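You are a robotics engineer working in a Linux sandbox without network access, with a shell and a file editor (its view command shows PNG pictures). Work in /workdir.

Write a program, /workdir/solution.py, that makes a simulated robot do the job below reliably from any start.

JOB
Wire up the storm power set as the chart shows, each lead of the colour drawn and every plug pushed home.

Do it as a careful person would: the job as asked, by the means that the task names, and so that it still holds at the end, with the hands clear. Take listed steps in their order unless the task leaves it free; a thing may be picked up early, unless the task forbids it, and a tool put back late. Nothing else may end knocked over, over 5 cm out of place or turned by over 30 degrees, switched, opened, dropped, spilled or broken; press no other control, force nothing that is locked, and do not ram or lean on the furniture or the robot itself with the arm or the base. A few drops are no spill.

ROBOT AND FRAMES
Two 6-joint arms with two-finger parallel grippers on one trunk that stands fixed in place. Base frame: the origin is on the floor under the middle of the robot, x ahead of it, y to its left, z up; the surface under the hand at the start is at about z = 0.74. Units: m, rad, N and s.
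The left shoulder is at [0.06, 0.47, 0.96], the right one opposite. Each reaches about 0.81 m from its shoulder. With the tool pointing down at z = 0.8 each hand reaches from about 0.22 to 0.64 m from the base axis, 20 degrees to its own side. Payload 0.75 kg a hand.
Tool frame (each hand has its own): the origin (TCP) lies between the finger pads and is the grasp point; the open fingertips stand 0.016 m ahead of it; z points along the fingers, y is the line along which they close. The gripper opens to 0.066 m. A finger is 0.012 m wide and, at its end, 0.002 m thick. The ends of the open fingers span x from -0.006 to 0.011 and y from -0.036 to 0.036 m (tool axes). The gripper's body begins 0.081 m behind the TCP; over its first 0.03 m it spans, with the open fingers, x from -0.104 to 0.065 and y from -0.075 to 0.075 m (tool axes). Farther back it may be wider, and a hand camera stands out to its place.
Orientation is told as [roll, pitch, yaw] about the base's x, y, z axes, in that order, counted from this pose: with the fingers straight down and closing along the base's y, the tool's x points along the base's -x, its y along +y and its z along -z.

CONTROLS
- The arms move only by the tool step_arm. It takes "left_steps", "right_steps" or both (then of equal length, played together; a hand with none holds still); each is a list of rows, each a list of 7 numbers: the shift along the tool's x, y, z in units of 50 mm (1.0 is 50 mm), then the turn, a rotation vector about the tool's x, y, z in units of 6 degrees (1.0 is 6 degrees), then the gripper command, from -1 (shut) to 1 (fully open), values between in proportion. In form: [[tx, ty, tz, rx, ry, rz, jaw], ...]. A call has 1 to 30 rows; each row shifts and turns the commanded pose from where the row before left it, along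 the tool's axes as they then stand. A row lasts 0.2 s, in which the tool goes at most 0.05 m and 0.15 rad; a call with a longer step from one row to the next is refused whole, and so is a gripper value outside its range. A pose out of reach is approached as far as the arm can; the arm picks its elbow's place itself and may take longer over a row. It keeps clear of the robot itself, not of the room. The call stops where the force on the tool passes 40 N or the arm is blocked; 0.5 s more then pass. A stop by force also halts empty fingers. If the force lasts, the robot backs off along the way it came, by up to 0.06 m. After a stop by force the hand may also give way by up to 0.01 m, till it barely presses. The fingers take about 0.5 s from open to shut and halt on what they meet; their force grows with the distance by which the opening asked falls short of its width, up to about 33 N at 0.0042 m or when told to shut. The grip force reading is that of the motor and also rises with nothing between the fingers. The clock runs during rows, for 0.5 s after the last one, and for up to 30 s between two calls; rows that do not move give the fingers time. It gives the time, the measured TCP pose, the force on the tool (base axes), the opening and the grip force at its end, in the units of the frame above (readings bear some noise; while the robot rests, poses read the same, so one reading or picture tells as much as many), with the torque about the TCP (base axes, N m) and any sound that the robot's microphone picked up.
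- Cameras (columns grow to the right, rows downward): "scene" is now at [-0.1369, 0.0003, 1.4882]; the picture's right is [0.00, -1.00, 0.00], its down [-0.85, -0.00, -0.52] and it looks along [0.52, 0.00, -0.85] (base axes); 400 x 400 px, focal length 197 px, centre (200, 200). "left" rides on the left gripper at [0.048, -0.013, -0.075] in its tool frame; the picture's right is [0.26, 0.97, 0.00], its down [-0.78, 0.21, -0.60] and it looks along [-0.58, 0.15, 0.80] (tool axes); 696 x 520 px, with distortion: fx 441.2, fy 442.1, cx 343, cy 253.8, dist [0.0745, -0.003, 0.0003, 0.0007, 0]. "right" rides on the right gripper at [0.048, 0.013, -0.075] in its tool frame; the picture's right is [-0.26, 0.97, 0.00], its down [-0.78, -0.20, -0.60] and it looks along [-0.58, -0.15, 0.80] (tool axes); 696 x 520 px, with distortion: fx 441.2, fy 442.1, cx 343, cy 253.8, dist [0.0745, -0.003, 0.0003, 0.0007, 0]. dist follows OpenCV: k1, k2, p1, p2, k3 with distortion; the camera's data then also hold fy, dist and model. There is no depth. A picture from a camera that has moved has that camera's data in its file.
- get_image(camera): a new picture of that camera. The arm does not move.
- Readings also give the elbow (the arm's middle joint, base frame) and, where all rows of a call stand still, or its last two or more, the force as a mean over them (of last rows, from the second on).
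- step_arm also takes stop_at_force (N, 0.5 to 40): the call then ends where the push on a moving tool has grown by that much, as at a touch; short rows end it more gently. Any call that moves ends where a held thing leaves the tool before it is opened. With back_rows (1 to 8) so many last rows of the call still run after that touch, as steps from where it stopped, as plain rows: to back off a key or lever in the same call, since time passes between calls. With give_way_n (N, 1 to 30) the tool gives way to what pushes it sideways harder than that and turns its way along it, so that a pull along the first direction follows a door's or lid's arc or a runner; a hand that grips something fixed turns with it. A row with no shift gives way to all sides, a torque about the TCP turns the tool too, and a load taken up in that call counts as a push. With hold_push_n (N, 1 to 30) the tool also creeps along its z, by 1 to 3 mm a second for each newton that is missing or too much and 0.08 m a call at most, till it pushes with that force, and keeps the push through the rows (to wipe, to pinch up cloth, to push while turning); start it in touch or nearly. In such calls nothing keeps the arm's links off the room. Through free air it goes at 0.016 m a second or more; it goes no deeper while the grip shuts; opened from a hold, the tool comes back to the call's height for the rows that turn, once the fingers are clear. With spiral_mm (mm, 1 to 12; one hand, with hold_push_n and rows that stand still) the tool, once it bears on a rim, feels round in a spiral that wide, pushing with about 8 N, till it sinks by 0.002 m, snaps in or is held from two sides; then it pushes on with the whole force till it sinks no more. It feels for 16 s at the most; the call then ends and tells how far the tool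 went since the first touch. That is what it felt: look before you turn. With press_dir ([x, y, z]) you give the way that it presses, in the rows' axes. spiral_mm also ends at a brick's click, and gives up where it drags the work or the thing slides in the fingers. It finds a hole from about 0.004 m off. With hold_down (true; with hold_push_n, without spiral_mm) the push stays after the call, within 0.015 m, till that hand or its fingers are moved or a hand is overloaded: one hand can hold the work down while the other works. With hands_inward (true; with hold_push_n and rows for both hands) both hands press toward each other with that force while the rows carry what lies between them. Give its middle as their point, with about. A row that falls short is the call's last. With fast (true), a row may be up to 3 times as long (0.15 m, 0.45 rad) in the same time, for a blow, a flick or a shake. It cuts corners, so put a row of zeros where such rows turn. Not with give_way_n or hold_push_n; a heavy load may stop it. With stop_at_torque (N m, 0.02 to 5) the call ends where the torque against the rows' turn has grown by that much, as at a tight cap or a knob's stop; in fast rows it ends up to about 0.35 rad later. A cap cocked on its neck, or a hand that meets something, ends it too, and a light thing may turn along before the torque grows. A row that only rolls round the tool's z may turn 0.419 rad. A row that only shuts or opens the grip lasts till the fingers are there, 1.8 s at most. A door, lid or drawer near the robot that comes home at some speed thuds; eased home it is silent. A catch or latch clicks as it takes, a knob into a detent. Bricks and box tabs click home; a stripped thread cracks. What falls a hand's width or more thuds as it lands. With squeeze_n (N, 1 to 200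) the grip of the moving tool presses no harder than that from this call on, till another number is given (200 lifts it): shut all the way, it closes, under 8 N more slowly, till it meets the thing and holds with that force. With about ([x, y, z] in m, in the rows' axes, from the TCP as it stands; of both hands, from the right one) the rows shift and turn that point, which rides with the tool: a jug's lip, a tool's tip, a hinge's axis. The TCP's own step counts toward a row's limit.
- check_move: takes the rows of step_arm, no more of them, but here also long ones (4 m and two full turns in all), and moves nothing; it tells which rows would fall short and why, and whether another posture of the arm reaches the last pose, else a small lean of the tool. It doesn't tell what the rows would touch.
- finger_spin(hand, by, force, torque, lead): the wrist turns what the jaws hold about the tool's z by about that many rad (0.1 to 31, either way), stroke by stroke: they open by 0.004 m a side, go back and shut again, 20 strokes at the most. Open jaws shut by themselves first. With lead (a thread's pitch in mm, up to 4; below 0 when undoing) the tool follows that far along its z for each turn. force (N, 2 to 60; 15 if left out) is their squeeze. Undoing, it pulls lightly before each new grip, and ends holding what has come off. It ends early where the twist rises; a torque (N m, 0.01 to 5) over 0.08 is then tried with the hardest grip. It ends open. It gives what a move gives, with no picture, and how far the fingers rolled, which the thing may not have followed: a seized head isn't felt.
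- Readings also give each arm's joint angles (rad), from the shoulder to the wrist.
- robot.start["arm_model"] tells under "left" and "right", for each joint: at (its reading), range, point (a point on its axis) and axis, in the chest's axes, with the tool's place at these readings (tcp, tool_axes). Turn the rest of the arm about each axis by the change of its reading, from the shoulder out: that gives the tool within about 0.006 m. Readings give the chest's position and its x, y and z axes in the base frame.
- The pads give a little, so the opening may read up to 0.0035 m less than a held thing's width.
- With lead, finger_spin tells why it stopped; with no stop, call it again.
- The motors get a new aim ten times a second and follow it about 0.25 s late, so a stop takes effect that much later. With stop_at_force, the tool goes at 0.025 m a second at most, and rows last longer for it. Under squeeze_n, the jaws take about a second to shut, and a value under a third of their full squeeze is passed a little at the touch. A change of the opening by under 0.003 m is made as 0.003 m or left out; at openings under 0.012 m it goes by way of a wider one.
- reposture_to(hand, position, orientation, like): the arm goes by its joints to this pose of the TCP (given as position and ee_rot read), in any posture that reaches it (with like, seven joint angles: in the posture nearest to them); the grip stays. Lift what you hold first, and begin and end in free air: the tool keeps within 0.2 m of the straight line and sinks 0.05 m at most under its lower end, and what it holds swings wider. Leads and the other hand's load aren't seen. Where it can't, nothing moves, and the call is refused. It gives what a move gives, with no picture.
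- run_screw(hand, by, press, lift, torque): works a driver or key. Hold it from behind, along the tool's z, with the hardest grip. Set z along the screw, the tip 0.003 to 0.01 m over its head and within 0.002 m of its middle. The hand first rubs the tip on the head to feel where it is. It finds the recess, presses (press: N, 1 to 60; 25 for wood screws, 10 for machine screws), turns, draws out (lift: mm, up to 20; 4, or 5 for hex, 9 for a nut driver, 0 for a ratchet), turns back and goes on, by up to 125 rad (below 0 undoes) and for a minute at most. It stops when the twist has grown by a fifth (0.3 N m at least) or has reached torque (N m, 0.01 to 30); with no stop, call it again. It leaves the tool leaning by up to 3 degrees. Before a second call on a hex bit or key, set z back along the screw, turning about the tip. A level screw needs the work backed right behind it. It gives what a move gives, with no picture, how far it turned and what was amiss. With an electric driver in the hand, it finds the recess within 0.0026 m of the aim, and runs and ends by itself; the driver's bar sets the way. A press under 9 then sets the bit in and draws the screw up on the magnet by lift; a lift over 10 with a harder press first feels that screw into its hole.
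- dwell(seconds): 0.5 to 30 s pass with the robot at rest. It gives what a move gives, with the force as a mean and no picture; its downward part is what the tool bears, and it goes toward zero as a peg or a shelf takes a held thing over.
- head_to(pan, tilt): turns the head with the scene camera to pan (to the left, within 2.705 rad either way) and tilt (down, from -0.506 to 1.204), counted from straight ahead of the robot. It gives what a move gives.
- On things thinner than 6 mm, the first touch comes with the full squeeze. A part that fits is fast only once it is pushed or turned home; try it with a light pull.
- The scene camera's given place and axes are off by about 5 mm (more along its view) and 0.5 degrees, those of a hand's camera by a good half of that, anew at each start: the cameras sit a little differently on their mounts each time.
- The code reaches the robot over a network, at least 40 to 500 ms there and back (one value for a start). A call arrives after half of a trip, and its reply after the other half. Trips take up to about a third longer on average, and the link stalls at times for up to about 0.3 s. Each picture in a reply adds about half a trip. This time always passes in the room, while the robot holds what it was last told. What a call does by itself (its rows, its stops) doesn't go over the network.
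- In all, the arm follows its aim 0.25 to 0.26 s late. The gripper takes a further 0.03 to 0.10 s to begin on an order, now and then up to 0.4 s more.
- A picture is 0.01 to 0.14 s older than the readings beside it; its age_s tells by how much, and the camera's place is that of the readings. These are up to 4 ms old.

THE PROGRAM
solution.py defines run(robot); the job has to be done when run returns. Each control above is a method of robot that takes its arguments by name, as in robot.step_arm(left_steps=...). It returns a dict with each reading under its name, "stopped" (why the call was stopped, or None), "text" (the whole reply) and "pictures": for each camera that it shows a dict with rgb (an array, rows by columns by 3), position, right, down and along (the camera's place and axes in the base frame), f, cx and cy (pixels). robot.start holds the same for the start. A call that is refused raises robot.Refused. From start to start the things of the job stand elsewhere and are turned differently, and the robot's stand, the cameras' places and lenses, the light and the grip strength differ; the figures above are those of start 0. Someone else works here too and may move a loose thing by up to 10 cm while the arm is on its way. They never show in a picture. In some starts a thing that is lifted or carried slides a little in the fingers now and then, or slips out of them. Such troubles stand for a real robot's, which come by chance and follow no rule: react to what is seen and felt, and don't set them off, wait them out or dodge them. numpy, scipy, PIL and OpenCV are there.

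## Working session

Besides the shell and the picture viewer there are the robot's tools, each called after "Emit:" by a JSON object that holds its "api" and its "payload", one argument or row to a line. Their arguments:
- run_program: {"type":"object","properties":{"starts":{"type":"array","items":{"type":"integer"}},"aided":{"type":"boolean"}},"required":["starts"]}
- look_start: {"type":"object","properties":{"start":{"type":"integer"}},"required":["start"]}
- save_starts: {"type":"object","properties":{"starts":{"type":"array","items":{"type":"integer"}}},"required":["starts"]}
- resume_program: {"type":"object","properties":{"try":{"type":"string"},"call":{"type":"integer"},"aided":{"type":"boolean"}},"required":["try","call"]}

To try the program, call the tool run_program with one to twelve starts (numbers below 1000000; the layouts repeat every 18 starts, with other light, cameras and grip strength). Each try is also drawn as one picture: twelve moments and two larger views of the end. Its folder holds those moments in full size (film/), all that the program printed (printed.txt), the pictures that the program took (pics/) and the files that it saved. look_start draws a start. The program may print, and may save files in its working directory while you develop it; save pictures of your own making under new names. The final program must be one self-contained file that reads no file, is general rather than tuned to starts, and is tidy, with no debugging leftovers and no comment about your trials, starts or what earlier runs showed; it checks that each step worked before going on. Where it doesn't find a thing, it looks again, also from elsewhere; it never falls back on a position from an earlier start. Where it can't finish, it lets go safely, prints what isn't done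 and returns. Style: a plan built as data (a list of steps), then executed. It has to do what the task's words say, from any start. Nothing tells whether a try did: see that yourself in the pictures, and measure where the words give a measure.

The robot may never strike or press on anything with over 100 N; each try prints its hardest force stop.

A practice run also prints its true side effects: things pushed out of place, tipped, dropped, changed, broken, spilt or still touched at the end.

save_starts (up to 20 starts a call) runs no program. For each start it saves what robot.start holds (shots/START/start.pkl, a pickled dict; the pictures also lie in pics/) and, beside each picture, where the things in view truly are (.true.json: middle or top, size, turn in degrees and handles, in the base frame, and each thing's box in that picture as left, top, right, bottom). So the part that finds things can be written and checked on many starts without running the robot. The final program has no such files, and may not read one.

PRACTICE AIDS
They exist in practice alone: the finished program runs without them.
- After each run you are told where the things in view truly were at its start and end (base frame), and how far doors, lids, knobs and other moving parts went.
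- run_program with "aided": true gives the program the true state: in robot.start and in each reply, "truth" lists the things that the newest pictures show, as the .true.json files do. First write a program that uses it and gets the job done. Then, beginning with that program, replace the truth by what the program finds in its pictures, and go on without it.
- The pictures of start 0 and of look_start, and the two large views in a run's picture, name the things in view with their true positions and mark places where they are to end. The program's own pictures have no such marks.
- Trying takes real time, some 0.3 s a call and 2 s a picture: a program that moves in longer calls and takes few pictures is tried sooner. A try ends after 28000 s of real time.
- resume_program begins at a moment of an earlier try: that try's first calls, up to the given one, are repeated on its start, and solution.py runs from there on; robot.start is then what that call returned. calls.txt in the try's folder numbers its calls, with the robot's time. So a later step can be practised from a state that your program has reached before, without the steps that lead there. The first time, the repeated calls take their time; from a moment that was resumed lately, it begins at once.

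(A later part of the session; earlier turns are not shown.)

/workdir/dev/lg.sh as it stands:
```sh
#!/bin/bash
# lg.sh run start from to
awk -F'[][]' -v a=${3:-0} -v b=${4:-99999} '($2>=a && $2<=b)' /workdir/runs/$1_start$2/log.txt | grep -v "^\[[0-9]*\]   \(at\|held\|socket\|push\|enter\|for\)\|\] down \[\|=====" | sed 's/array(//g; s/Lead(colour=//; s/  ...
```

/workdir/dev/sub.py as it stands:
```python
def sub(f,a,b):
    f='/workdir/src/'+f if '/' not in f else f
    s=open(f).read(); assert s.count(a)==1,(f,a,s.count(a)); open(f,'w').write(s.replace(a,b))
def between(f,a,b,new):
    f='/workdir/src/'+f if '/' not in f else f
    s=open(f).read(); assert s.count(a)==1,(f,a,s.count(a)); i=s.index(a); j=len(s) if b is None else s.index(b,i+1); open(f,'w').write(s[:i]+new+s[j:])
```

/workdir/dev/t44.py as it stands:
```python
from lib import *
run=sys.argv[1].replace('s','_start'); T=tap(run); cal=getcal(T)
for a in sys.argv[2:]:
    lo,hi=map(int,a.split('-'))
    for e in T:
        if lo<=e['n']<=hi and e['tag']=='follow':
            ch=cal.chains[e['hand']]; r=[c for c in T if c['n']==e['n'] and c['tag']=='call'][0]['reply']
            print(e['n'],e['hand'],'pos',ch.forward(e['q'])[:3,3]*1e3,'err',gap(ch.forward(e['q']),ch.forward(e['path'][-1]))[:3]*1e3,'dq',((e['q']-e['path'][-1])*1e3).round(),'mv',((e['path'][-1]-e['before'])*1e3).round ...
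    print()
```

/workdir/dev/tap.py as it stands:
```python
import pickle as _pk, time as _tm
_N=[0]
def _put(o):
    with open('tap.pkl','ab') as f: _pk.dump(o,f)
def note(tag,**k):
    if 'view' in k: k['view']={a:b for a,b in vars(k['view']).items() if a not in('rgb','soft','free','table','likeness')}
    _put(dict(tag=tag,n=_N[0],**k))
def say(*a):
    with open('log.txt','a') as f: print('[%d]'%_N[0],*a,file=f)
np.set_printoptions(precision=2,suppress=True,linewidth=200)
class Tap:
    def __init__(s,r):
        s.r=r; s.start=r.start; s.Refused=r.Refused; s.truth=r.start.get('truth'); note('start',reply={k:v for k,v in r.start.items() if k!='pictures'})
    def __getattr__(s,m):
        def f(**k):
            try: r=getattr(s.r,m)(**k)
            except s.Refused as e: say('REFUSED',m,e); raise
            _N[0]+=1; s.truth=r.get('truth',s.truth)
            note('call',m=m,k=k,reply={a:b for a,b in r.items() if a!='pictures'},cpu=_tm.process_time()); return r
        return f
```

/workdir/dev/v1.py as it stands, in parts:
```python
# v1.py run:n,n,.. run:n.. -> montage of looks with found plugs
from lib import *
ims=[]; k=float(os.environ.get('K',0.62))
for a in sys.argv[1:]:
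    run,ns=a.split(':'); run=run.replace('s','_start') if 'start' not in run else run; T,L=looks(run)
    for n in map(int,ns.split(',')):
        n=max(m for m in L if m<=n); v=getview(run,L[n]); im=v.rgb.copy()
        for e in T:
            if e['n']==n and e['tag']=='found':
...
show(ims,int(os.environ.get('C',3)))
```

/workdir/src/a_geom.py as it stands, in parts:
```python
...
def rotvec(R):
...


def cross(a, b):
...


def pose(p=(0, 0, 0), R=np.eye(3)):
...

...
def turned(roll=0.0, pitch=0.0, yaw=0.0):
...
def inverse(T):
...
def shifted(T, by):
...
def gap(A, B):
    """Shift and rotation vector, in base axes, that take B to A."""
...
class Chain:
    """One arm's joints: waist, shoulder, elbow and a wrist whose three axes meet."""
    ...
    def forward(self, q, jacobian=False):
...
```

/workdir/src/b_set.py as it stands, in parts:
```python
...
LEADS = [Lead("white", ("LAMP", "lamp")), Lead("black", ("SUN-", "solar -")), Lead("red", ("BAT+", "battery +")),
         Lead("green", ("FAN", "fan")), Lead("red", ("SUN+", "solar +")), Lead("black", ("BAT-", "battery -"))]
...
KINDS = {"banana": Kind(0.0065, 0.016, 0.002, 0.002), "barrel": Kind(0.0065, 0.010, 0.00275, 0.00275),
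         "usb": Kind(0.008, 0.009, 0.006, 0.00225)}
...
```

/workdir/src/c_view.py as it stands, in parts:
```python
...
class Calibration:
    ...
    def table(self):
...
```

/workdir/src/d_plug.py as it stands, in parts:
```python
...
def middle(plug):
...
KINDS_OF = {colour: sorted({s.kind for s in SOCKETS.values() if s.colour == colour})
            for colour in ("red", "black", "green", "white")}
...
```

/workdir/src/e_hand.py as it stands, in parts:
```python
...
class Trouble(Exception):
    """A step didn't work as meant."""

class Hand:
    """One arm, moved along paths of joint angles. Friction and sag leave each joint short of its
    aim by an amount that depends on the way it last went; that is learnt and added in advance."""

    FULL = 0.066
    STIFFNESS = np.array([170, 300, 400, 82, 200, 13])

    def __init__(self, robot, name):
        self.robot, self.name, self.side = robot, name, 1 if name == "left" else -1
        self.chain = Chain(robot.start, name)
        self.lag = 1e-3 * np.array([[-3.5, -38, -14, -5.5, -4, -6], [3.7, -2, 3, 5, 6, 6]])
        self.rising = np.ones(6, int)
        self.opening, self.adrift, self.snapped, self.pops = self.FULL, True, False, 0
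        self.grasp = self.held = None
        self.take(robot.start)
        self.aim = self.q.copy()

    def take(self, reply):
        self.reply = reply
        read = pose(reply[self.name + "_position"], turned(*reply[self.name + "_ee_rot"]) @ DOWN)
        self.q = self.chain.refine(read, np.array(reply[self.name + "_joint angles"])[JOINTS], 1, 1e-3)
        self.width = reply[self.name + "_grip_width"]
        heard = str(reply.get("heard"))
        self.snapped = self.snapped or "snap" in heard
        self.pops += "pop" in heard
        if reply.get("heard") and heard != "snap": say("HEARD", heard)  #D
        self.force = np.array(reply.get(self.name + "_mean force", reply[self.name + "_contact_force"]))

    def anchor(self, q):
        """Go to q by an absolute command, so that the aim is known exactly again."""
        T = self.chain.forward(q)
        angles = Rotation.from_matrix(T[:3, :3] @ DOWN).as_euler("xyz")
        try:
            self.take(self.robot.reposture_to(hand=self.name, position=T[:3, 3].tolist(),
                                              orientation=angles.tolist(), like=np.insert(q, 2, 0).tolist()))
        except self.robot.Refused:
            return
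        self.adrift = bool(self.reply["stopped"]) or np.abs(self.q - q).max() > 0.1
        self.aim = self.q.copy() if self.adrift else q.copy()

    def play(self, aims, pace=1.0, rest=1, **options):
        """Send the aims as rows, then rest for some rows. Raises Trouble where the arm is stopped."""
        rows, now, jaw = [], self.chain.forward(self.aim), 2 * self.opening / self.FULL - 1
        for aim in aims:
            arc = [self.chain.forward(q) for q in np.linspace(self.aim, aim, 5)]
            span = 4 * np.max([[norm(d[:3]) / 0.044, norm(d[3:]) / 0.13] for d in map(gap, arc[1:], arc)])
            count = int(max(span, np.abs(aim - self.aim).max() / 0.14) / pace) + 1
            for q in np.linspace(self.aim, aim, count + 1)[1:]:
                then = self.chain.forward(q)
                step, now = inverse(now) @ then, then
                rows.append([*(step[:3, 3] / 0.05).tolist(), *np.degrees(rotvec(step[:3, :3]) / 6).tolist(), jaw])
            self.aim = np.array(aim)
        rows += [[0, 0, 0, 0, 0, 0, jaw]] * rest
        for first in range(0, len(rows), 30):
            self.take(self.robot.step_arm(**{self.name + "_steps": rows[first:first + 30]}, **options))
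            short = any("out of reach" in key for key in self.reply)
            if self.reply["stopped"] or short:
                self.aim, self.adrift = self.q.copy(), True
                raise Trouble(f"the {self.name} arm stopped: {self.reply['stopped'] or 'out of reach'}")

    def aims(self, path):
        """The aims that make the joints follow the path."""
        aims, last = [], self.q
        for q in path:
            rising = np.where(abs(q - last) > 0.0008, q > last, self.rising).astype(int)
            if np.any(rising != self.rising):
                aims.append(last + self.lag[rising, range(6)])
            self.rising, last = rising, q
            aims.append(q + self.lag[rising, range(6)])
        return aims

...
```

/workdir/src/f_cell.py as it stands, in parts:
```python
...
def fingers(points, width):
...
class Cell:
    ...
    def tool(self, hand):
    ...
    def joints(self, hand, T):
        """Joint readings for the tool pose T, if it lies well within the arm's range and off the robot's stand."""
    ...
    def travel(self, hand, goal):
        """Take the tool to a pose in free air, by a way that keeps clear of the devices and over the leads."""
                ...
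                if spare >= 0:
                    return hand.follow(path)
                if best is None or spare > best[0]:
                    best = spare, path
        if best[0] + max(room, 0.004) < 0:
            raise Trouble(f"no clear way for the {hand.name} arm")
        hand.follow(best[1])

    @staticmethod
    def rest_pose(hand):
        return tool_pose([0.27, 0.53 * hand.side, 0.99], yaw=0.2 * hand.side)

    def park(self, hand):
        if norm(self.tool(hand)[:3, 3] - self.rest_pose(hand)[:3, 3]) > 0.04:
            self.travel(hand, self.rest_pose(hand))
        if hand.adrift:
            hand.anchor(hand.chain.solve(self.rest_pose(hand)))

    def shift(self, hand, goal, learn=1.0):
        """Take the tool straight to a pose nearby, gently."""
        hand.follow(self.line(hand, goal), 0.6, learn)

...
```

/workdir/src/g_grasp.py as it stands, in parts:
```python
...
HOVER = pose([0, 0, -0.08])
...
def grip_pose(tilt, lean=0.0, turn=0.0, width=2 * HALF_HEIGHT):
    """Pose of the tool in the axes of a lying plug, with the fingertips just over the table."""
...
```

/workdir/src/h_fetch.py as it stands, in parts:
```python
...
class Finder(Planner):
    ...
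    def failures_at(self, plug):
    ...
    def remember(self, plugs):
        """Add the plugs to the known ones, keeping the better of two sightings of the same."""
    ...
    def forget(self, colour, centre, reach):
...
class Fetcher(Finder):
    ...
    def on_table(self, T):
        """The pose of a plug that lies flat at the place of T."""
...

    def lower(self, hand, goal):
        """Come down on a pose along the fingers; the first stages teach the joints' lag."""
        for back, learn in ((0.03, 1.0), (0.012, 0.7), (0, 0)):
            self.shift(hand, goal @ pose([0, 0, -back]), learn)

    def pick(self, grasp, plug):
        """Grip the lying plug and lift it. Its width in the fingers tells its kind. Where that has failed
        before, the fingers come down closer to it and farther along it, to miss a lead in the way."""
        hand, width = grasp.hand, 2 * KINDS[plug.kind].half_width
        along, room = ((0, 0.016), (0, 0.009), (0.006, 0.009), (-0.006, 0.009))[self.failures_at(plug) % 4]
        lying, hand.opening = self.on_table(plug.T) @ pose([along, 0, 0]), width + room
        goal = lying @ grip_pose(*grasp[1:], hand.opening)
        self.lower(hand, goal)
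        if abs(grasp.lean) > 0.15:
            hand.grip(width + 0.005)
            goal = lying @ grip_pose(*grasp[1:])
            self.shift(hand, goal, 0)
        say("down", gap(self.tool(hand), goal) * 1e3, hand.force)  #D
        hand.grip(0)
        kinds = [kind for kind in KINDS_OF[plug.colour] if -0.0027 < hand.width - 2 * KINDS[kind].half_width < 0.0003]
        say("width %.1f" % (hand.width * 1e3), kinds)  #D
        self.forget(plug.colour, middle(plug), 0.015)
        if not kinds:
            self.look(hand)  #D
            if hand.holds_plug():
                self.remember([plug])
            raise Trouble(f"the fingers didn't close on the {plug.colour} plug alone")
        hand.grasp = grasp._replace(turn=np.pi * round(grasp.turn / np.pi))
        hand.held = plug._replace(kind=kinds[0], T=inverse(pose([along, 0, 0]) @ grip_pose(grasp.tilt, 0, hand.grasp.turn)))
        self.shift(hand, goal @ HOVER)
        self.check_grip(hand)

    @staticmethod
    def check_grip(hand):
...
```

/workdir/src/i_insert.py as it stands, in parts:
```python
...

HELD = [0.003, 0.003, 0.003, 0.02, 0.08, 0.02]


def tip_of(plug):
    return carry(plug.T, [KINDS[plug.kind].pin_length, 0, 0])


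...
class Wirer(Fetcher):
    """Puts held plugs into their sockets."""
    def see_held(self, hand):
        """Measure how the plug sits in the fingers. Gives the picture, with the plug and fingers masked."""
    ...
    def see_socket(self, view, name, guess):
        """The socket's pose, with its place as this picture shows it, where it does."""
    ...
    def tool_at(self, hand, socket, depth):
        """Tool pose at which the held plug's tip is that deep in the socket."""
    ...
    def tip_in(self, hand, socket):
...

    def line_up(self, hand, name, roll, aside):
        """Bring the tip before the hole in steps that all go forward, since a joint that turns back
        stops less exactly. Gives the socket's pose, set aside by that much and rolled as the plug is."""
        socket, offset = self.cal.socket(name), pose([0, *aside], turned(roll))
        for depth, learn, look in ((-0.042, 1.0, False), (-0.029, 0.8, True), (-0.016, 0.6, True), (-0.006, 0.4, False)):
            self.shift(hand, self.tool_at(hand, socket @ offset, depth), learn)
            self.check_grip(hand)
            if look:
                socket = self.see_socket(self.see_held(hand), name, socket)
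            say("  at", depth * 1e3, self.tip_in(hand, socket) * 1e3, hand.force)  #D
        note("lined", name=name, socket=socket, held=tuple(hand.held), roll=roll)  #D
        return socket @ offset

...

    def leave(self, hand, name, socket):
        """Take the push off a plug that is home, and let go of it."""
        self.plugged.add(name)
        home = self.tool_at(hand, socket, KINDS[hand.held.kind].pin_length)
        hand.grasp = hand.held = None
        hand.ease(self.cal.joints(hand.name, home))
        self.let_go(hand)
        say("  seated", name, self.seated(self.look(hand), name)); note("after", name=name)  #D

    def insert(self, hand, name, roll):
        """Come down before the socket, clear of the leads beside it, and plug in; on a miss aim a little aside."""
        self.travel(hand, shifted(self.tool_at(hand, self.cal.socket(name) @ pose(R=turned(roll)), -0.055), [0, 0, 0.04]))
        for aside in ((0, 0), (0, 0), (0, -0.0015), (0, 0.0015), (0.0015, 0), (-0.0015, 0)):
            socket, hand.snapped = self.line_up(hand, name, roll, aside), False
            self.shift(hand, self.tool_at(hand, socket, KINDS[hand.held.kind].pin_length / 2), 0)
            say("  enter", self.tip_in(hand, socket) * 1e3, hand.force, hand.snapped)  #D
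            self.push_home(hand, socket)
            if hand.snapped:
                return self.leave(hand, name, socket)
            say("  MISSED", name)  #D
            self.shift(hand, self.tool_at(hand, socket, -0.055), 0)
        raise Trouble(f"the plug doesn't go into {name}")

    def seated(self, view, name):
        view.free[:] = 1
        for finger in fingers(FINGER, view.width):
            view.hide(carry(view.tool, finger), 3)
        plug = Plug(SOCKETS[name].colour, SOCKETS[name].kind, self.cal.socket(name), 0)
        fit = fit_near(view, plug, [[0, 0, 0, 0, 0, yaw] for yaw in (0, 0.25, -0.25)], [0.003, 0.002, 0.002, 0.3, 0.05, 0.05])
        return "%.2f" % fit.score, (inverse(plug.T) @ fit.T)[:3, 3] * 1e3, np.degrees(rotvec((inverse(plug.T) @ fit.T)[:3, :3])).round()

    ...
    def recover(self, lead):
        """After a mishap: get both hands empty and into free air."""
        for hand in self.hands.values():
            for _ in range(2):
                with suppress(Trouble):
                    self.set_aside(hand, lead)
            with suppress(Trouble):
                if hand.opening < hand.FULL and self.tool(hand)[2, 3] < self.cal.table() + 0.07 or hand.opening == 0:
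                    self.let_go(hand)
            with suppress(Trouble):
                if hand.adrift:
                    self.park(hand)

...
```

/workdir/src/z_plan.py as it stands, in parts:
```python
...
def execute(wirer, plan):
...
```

```bash
cd /workdir/dev; cat > t50.py <<'E'
exec(open('t49.py').read().split('W0=')[0])
C=[d for d in D if d['clean'] and d['learn']]
def feat(d): 
    return np.array([1,d['reach']-0.45,d['R'][:2,2]@(d['pos']-d['sh'])[:2]/d['reach']])
for j in range(6):
    U=[d for d in C if d['mv'][j]*d['s'][j]>0.003]
    A=np.array([np.r_[feat(d),d['s'][j]*feat(d)] for d in U]); y=np.array([d['lag'][j] for d in U])*1e3; w=np.ones(len(y))
    for _ in range(8):
        b=np.linalg.lstsq(A*w[:,None],y*w,rcond=None)[0]; r=y-A@b; w=1/np.sqrt(1+(r/4)**2)
    print(j,b,'mad %.1f'%(1.48*np.median(abs(r))))
    print('     ',[ '%.1f'%np.polyfit([d['s'][j] for d in U if (d['run'],d['h'])==k],[x for d,x in zip(U,r) if (d['run'],d['h'])==k],1)[0] for k in S])
    if j in (0,1,3):
        k=('024_start10','right'); v=[(d['n'],x) for d,x in zip(U,r) if (d['run'],d['h'])==k]
        print('   ',' '.join('%d'%x for n,x in v[:110]))
E
python3 t50.py
```

```text
old 1081 rms [1.32 1.35 1.51] mad [0.96 1.09 0.95] >2mm 0.333
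0 [-0.09  1.72 -0.55  2.39 -0.15  0.14] mad 2.7
      ['0.3', '0.4', '-0.3', '0.3', '0.6', '0.4', '1.8', '-1.2', '-0.1', '0.3', '0.9', '-0.2']
    -5 0 1 -1 0 2 1 -10 11 4 3 0 0 0 -1 0 0 0 4 0 -6 5 0 0 3 -3 7 7 2 -10 -6 0 -7 -1 3 0 -1 1 -3 -3 0 -4 -2 -3 -1 -2 -3 0 -3 -3 0 0 -1 0 -2 0 -2 -3 2 -8 0 2 1 -1 0 -3 6 -5 -1 0 0 -6 -2 -5 -7 0 0 2 2 1 0 -3 -7 -3 1 -1 2 -2 0 -1 0 0 -1 2 0 1 0 2 1 1 0 -2 -2 0 0 0 0 0 0 1
1 [-22.74 -53.67   4.62  18.33  31.03  -3.05] mad 4.0
      ['1.4', '-0.1', '2.8', '-1.1', '-1.2', '-0.1', '-0.9', '0.2', '-0.9', '-1.4', '2.2', '1.9']
    4 9 -3 0 2 1 -1 0 5 -2 0 -4 0 3 4 2 0 2 0 4 -4 0 6 0 3 2 2 2 -2 -1 0 3 -3 1 -3 0 -1 5 2 -1 0 -1 -4 -2 -3 -2 0 1 -4 -3 2 2 0 -2 4 2 3 -1 -2 -3 -4 1 1 1 -3 -7 0 1 -4 -8 -6 -7 -8 0 2 -1 -2 2 0 3 1 0 0 -3 0 6 0 -1 -3 -4 -3 -1 0 0 -7 2 -1 2 -10 -11 -6 -3 -3 -4 -8 -9 -4 -5 4 4
2 [-6.84 -8.12  2.97  7.5   2.25 -0.8 ] mad 5.5
      ['0.3', '1.3', '2.1', '0.9', '-0.7', '-0.4', '-0.2', '0.8', '-0.7', '-0.1', '-3.2', '-0.6']
3 [-0.79 -5.54 -0.67  1.52 -0.8   2.51] mad 5.0
      ['-0.5', '0.3', '-0.8', '-0.5', '-0.0', '0.0', '0.0', '0.8', '-0.3', '-0.8', '-0.0', '1.0']
    9 -7 2 -3 16 0 -2 0 -1 -3 -1 -10 5 13 -2 13 -28 -3 0 4 5 1 12 -5 -10 2 1 10 1 -11 0 3 5 0 0 0 5 16 3 6 13 9 0 -2 -1 9 -4 0 0 8 3 2 1 0 2 0 1 7 0 -3 -6 2 -1 -1 3 4 2 3 8 28 5 -7 2 7 1 4 0 1 0 1 -4 -2 1 7 1 3 -3 0 0 -1 0 -3 0 2 7 0 4 -1 1 2 2 0 -1 -5 -2 -4 -1 0 4 2
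4 [ 0.1  -0.35 -1.42  3.47  1.3  -0.93] mad 5.3
      ['0.4', '1.0', '0.8', '-1.0', '-0.3', '0.1', '0.4', '-0.1', '-0.1', '1.4', '-0.3', '-0.4']
5 [ 1.    0.74 -1.55  2.52 -3.81  1.27] mad 6.6
      ['-0.9', '0.6', '-0.7', '0.3', '-0.2', '-0.7', '0.6', '0.6', '-0.9', '-0.3', '1.2', '-0.2']
```

```bash
cd /workdir; grep -h "width" runs/024_start*/log.txt | awk '{print $3}' | sort -n | uniq -c | tr '\n' ';'; echo; grep "width.*\[\]" runs/024_start*/log.txt; grep -h TROUBLE runs/024_start*/log.txt | cut -d' ' -f2- | cut -c1-70 | sort | uniq -c | sort -rn; grep HEARD runs/024_start*/log.txt; dev/lg.sh 024 10 395 412
```

```text
      3 0.0;      1 2.5;      2 11.6;      1 11.7;      1 11.8;     75 11.9;     17 12.0;      1 12.1;     11 12.2;      1 14.7;      1 14.8;      2 14.9;      2 15.0;      2 15.1;
runs/024_start0/log.txt:[207] width 0.0 []
runs/024_start0/log.txt:[526] width 0.0 []
runs/024_start0/log.txt:[544] width 0.0 []
runs/024_start16/log.txt:[112] width 2.5 []
     23 TROUBLE the black plug isn't where it was
     22 TROUBLE the right arm stopped: stopped in row 3 (right hand): the forc
     12 TROUBLE the red plug isn't where it was
      6 TROUBLE the right arm stopped: stopped in row 2 (right hand): the forc
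      6 TROUBLE the green plug isn't where it was
      5 TROUBLE the white plug isn't where it was
      5 TROUBLE the black plug lies out of reach
      5 TROUBLE out of the left arm's reach
      4 TROUBLE the right arm stopped: stopped in row 4 (right hand): the forc
      3 TROUBLE the fingers didn't close on the red plug alone
      2 TROUBLE the left arm stopped: stopped in row 4 (left hand): the force 
      2 TROUBLE the left arm stopped: stopped in row 3 (left hand): the force 
      2 TROUBLE out of the right arm's reach
      1 TROUBLE the right arm stopped: stopped in row 1 (right hand): the forc
      1 TROUBLE the plug doesn't go into lamp
      1 TROUBLE the plug doesn't go into SUN+
      1 TROUBLE the plug doesn't go into LAMP
      1 TROUBLE the left arm stopped: stopped in row 8 (left hand): the force 
      1 TROUBLE the left arm stopped: stopped in row 2 (left hand): the held t
      1 TROUBLE the left arm stopped: stopped in row 1 (left hand): the arm wa
      1 TROUBLE the fingers didn't close on the green plug alone
runs/024_start10/log.txt:[405] HEARD pop
runs/024_start12/log.txt:[733] HEARD thud, thud
runs/024_start16/log.txt:[323] HEARD thud
runs/024_start3/log.txt:[354] HEARD pop
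[396] search ('LAMP', 'lamp') 0 0 ['0.63']
[396] choose [('0.63 0.2', 'usb', [ -89., -121.]), 'LAMP')]
[398] near right [ 0.35 -0.1 0. ] usb 0.57 moved 8 turn 0.06 [ -91.39 -114.41 -38.67] 110.0
[402] width 15.0 ['usb']
[405] HEARD pop
```

```bash
cd /workdir/dev; rm -f ../v/a.png; K=0.7 C=3 python3 v1.py 024s10:325,356,383,398,400,406 ; python3 t44.py 024s10 396-412
```

```text
397 right pos [ 410.6  -252.8   832.29] err [0.28 1.68 1.08] dq [ 2.  1. -5.  1.  5.  3.] mv [ -724.   162.   170.   442.  -396. -3016.] w 65.9 [0.4, -0.4, 1.2]
399 right pos [ 404.3  -229.5   786.81] err [-0.69  1.2   0.27] dq [ 4. -2.  2. -0. -5.  5.] mv [ 21.  38.   3.  25. -50.   5.] w 31.9 [2.2, 0.4, 1.1]
400 right pos [ 405.21 -221.3   772.2 ] err [0.74 3.19 2.5 ] dq [ 4. -2. -6.  3.  5. -3.] mv [ 11.  50. -11.  29. -33. -26.] w 31.9 [-4.3, -1.8, 2.1]
401 right pos [ 405.71 -219.99  760.31] err [1.59 0.36 1.82] dq [-3. -4.  0.  9. -1. -9.] mv [  6.  35.  -2.  17. -29. -11.] w 31.9 [-3.3, -2.6, 3.3]
403 right pos [ 403.21 -249.39  832.9 ] err [-3.27 -1.41 -0.36] dq [ 1. -6. 11. -2. -0. -6.] mv [-18. -48.   3. -24.  52.  16.] w 15.0 [5.4, 3.2, -3.2]
405 right pos [404.4  -82.31 820.4 ] err [ 3.09 -3.23 -1.63] dq [-9.  3.  0. -0. -1.  4.] mv [  559.   370.  -471. -1073.    -6.  3209.] w 15.0 [-3.2, -6.2, 0.9]
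406 right pos [414.1 -79.4 782.6] err [ 0.13 -0.01  0.61] dq [ 1. -1. -0. -5.  2.  6.] mv [ -7.  49. -16. -22. -33.  18.] w 15.0 [-3.9, -5.0, 2.2]
407 right pos [429.11 -80.38 782.2 ] err [ 2.09 -1.    0.25] dq [-4.  2. -4. -0.  3. -2.] mv [-24.  20. -39.  21.   3. -46.] w 15.0 [-3.9, -5.8, 2.2]
409 right pos [444.51 -82.38 772.01] err [-1.61  1.57  0.38] dq [ 4. -1. -0.  3.  1. -2.] mv [-28.  39. -26. -33. -29.   3.] w 15.0 [-4.4, -5.4, 2.6]
411 right pos [455.01 -83.59 771.4 ] err [-0.49  0.26 -0.14] dq [-0. -0. -1.  8. -0. -9.] mv [ -7.  13.  -8. -71. -12.  53.] w 15.0 [-4.7, -4.9, 2.5]
412 right pos [465.7  -86.29 771.6 ] err [-0.35 -2.45  0.08] dq [-3. -6. 11. -2. -5.  8.] mv [-17.  18. -35.   9.   6. -26.] w 15.0 [-5.3, -4.9, 2.6]
```

View /workdir/v/a.png

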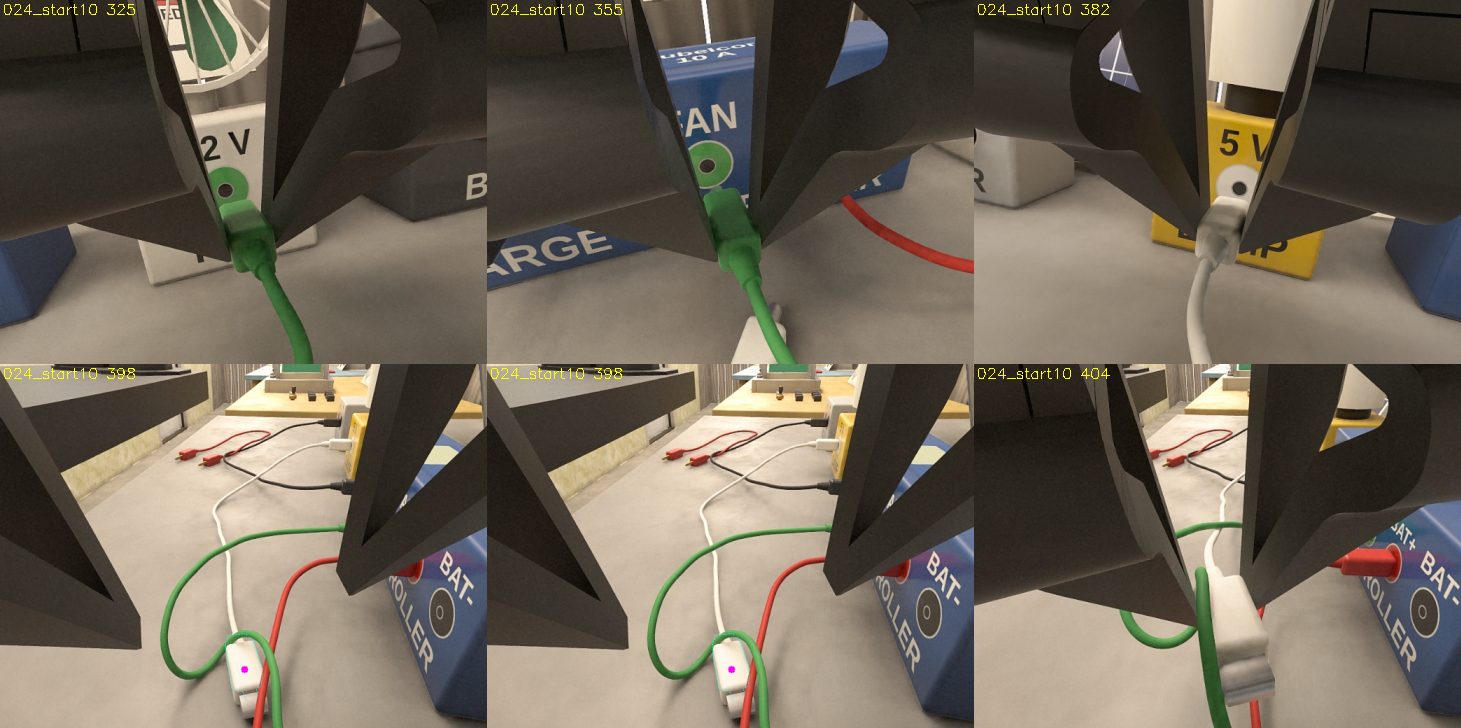

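```bash
cd /workdir; wc -l src/* | tail -1; ls runs | tail -2; dev/lg.sh 024 10 385 402; dev/lg.sh 024 10 412 530 | head -40
```

```text
 1550 total
024_start8
025_start12
[391] seated lamp ('0.86', [-1.3 , 0.37, 1.09]), [-3., 1., -0.]))
[391] choose [('0.86 0.0', 'barrel', [-108., 6.]), 'LAMP')]
[394] TROUBLE the white plug isn't where it was
[396] search ('LAMP', 'lamp') 0 0 ['0.63']
[396] choose [('0.63 0.2', 'usb', [ -89., -121.]), 'LAMP')]
[398] near right [ 0.35 -0.1 0. ] usb 0.57 moved 8 turn 0.06 [ -91.39 -114.41 -38.67] 110.0
[402] width 15.0 ['usb']
[418] MISSED LAMP
[432] MISSED LAMP
[446] MISSED LAMP
[460] MISSED LAMP
[474] MISSED LAMP
[488] MISSED LAMP
[489] TROUBLE the plug doesn't go into LAMP
[489] lay down [-110. -0. -33.5] 1.0 (0.35, 0, 0.0)
[495] choose [('0.80 0.0', 'usb', [-110., -0.]), 'LAMP')]
[497] near right [0.35 0. 0. ] usb 0.71 moved 9 turn 2.71 [-111.61 8.72 -31.22] -155.0
[500] near right [0.35 0. 0. ] usb 0.57 moved 3 turn 0.01 [-112.96 5.96 -32.25] -155.0
[504] width 15.0 ['usb']
[521] MISSED LAMP
```

```bash
cd /workdir/dev; cp -r ../src ../src_024; cat > p1.py <<'E'
from sub import *
between('e_hand.py','class Hand:','    def take(','''class Hand:
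    """One arm, moved along paths of joint angles. Sag and friction leave each joint short of its
    aim by an amount that depends on the way it last went; that is added in advance."""

    FULL, TIGHT = 0.066, 0.007
    STIFFNESS = np.array([170, 300, 400, 82, 200, 13])
    SAG = 1e-3 * np.array([0, -22.7, -6.8, -0.8, 0, 1])
    FRICTION = 1e-3 * np.array([2.4, 18.3, 7.5, 1.5, 3.5, 2.5])

    def __init__(self, robot, name):
        self.robot, self.name, self.side = robot, name, 1 if name == "left" else -1
        self.chain = Chain(robot.start, name)
        self.way, self.bias = np.ones(6), np.zeros(6)
        self.opening, self.adrift, self.snapped, self.pops = self.FULL, True, False, 0
        self.grasp = self.held = None
        self.take(robot.start)
        self.aim = self.q.copy()

''')
sub('e_hand.py','''        self.aim = self.q.copy() if self.adrift else q.copy()
''','''        self.aim, self.bias = self.q.copy() if self.adrift else q.copy(), np.zeros(6)
''')
sub('e_hand.py','''                self.aim, self.adrift = self.q.copy(), True
''','''                self.aim, self.adrift = self.aim_for(self.q, 0), True
''')
between('e_hand.py','    def aims(',None,'''    def aim_for(self, q, way):
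        """The aim that leaves the joints at q when they come from that way. The shoulder's load grows with the reach."""
        load = np.ones(6)
        load[1] = norm((self.chain.forward(q)[:3, 3] - self.chain.points[1])[:2]) / 0.45
        return q + self.bias + load * (self.SAG + way * self.FRICTION)

    def follow(self, path, pace=1.0, learn=0.6):
        """Move through the joint angles of the path, and learn that share of the miss at its end."""
        aims, before = [], self.q
        for before, q in zip([self.q] + path, path):
            way = np.where(abs(q - before) > 0.0008, np.sign(q - before), self.way)
            if np.any(way != self.way):
                aims.append(self.aim_for(before, way))
            self.way = way
            aims.append(self.aim_for(q, way))
        self.play(aims, pace)
        note("follow", hand=self.name, path=path, q=self.q, aim=self.aim, before=before, way=self.way, bias=self.bias.copy(), learn=learn)  #D
        driven = ((self.q - before) * self.way > 0.001) | (abs(path[-1] - before) > 0.003)
        self.bias += learn * np.where(driven, path[-1] - self.q, 0).clip(-0.02, 0.02)

    def press(self, q, force, lever):
        """Aim past q by what makes the soft joints exert the force at that lever from the TCP."""
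        torques = self.chain.forward(q, True)[1].T @ np.r_[force, cross(lever, force)]
        self.play([self.aim_for(q, self.way) + torques / self.STIFFNESS], pace=0.2, rest=2)

    def ease(self, q):
        """Aim so that the arm, standing near q, neither pushes nor pulls."""
        self.play([self.aim_for(q, 0)], pace=0.3)

    def grip(self, opening, **options):
        self.opening = min(opening, self.FULL)
        self.play([], rest=3, **options)

    def holds_plug(self):
        return self.opening == self.TIGHT and self.width > 0.009


''')
sub('f_cell.py','def shift(self, hand, goal, learn=1.0):','def shift(self, hand, goal, learn=0.7):')
between('h_fetch.py','    def lower(','    @staticmethod','''    def lower(self, hand, goal):
        """Come down on a pose along the fingers; the first stages teach the joints' lag."""
        for back, learn in ((0.036, 0.8), (0.024, 0.8), (0.017, 0.7), (0, 0)):
            self.shift(hand, goal @ pose([0, 0, -back]), learn)
            say("  lower", gap(self.tool(hand), goal @ pose([0, 0, -back]))[:3] * 1e3)  #D

    def pick(self, grasp, plug):
        """Grip the lying plug and lift it. Its width in the fingers tells its kind. Where that has failed
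        before, the fingers come down closer to it and farther along it, to miss a lead in the way."""
        hand, width = grasp.hand, 2 * KINDS[plug.kind].half_width
        along, room = ((0, 0.016), (0, 0.009), (0.006, 0.009), (-0.006, 0.009))[self.failures_at(plug) % 4]
        hand.opening = width + room
        goal = self.on_table(plug.T) @ pose([along, 0, 0]) @ grip_pose(*grasp[1:])
        self.lower(hand, goal)
        say("down", gap(self.tool(hand), goal) * 1e3, hand.force)  #D
        hand.grip(hand.TIGHT, squeeze_n=10)
        say("gentle %.1f" % (hand.width * 1e3), hand.reply[hand.name + "_finger_force"])  #D
        hand.grip(hand.TIGHT, squeeze_n=200)
        kinds = [kind for kind in KINDS_OF[plug.colour] if -0.0027 < hand.width - 2 * KINDS[kind].half_width < 0.0003]
        say("width %.1f" % (hand.width * 1e3), kinds, hand.reply[hand.name + "_finger_force"])  #D
        self.forget(plug.colour, middle(plug), 0.015)
        if not kinds:
            self.look(hand)  #D
            if hand.holds_plug():
                self.remember([plug])
            raise Trouble(f"the fingers didn't close on the {plug.colour} plug alone")
        hand.grasp = grasp._replace(turn=np.pi * round(grasp.turn / np.pi))
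        hand.held = plug._replace(kind=kinds[0], T=inverse(pose([along, 0, 0]) @ grip_pose(grasp.tilt, 0, hand.grasp.turn)))
        self.shift(hand, goal @ HOVER, 0.5)
        self.check_grip(hand)

''')
between('i_insert.py','    def line_up(','    def leave(','''    def line_up(self, hand, name, roll, aside, stages):
        """Bring the tip before the hole in ever shorter steps that all go forward, since such steps
        stop most exactly. Gives the socket's pose, set aside by that much and rolled as the plug is."""
        socket, offset = self.cal.socket(name), pose([0, *aside], turned(roll))
        for depth, look in stages:
            self.shift(hand, self.tool_at(hand, socket @ offset, depth))
            self.check_grip(hand)
            if look:
                socket = self.see_socket(self.see_held(hand), name, socket)
            say("  at", depth * 1e3, self.tip_in(hand, socket) * 1e3, hand.force)  #D
        note("lined", name=name, socket=socket, held=tuple(hand.held), roll=roll, aside=aside, tip=self.tip_in(hand, socket))  #D
        return socket @ offset

    def push(self, hand, socket, depth, force):
        """Aim the tip at that depth and push along the hole with that force besides. Gives the depth reached."""
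        q = self.cal.joints(hand.name, self.tool_at(hand, socket, depth))
        hand.press(q, force * socket[:3, 0], self.tool(hand)[:3, :3] @ tip_of(hand.held))
        say("  push", force, self.tip_in(hand, socket) * 1e3, np.degrees(rotvec((inverse(socket) @ self.tool(hand) @ hand.held.T)[:3, :3])), hand.force, hand.snapped)  #D
        note("push", depth=depth, force=force, tip=self.tip_in(hand, socket), f=hand.force)  #D
        return self.tip_in(hand, socket)[0]

    def feel_in(self, hand, socket):
        """Ease the tip into the hole as far as the catch, so lightly that a miss doesn't turn the plug in the fingers."""
        catch, depth, force = KINDS[hand.held.kind].pin_length - 0.0055, self.tip_in(hand, socket)[0], 2
        while depth < catch and force < (9 if depth < 0.003 else 15):
            last, depth = depth, self.push(hand, socket, depth + (0.0015 if depth < 0.003 else 0.004), force)
            force += 3 * (depth < last + 0.001)
        return depth >= catch

    def push_home(self, hand, socket):
        """Push the plug along the hole, ever harder, until it snaps in."""
        for force in (10, 17, 23, 28, 32, 36, 40, 44):
            if hand.snapped or force > 30 and norm(hand.force) > 33:
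                break
            self.push(hand, socket, KINDS[hand.held.kind].pin_length - 0.003, force)
        if not hand.snapped: self.look(hand); note("pushed", socket=socket, held=tuple(hand.held), snapped=hand.snapped)  #D

''')
between('i_insert.py','    def insert(','    def seated(','''    def insert(self, hand, name, roll):
        """Come down before the socket, clear of the leads beside it, and plug in; on a miss aim a little aside."""
        self.travel(hand, shifted(self.tool_at(hand, self.cal.socket(name) @ pose(R=turned(roll)), -0.055), [0, 0, 0.04]))
        stages = APPROACH
        for aside in ASIDES:
            socket, hand.snapped, stages = self.line_up(hand, name, roll, aside, stages), False, APPROACH[2:]
            say("  enter", self.tip_in(hand, socket) * 1e3, aside)  #D
            if self.feel_in(hand, socket):
                self.push_home(hand, socket)
            if hand.snapped:
                return self.leave(hand, name, socket)
            say("  MISSED", name)  #D
            self.shift(hand, self.tool_at(hand, socket, -0.028), 0)
        raise Trouble(f"the plug doesn't go into {name}")

''')
sub('i_insert.py','''HELD = [0.003, 0.003, 0.003, 0.02, 0.08, 0.02]
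''','''HELD = [0.003, 0.003, 0.003, 0.02, 0.08, 0.02]

# Depths of the tip on its way to the hole, and whether to look there; then the aims of one try after another.
APPROACH = [(-0.042, False), (-0.029, True), (-0.017, True), (-0.011, False), (-0.007, False), (-0.004, False), (-0.002, False)]
ASIDES = 0.001 * np.array([(0, 0.4), (0, 1.6), (-1.3, 0.4), (1.3, 0.4), (0, -0.8), (-1.2, 2), (1.2, 2), (0, 0.4)])
''')
sub('i_insert.py','''hand.opening < hand.FULL and self.tool(hand)[2, 3] < self.cal.table() + 0.07 or hand.opening == 0''','''hand.opening < hand.FULL and self.tool(hand)[2, 3] < self.cal.table() + 0.07 or hand.opening == hand.TIGHT''')
sub('/workdir/dev/tap.py','''        def f(**k):
''','''        def f(**k):
            if s.clock>CAP[0]: raise TimeUp()
''')
sub('/workdir/dev/tap.py','''            _N[0]+=1; s.truth''','''            s.clock=r.get('clock',s.clock); _N[0]+=1; s.truth''')
sub('/workdir/dev/tap.py','''class Tap:
''','''CAP=[1000]
class TimeUp(Exception): pass
class Tap:
    clock=0
''')
E
python3 p1.py; cat > e9.py <<'E'
import os
_rng=np.random.default_rng(int(os.getcwd().split('start')[1]))
class Prober(Wirer):
    def insert(self,hand,name,roll):
        if hand.held.kind=='banana':
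            self.travel(hand, shifted(self.tool_at(hand, self.cal.socket(name) @ pose(R=turned(roll)), -0.055), [0, 0, 0.04]))
            stages=APPROACH
            for k in range(9):
                aside=_rng.uniform(-0.002,0.002,2)+[0,0.0003]; strat=(k+len(self.plugged))%3
                socket=self.line_up(hand,name,roll,aside,stages); stages=APPROACH[2:]
                if k%3==0: self.look(hand)
                depth=self.tip_in(hand,socket)[0]; force=[0,2,4][strat]; step=[0.0025,0.0015,0][strat]; stuck=0
                depth=self.push(hand,socket,0.0005,0)
                for _ in range(7):
                    last,depth=depth,self.push(hand,socket,depth+step,force)
                    if depth<last+0.0008:
                        stuck+=1
                        if strat: force+=3
                        else: step+=0.001
                    if depth>0.0055 or stuck==3: break
                if depth<=0.0055: self.look(hand)
                note('probe',name=name,hand=hand.name,strat=strat,depth=depth,tilt=hand.grasp.tilt,roll=roll); say('probe',name,strat,aside*1e3,'%.1f'%(depth*1e3))
                self.shift(hand,self.tool_at(hand,socket,-0.028),0)
        return Wirer.insert(self,hand,name,roll)
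def run(robot):
    robot=Tap(robot); CAP[0]=720; w=Prober(robot); st=int(os.getcwd().split('start')[1])
    try:
        execute(w,SETTING_UP)
        order=[(1,2,4,5),(2,1,5,4),(4,5,1,2),(5,4,2,1)][st%4]
        execute(w,[("connect",LEADS[i]) for i in order])
    except TimeUp: pass
E
cd ..; dev/build.sh dev/e9.py; grep -n "rising\|\.lag\|opening == 0" src/*.py
```

```text
1600 solution.py
```

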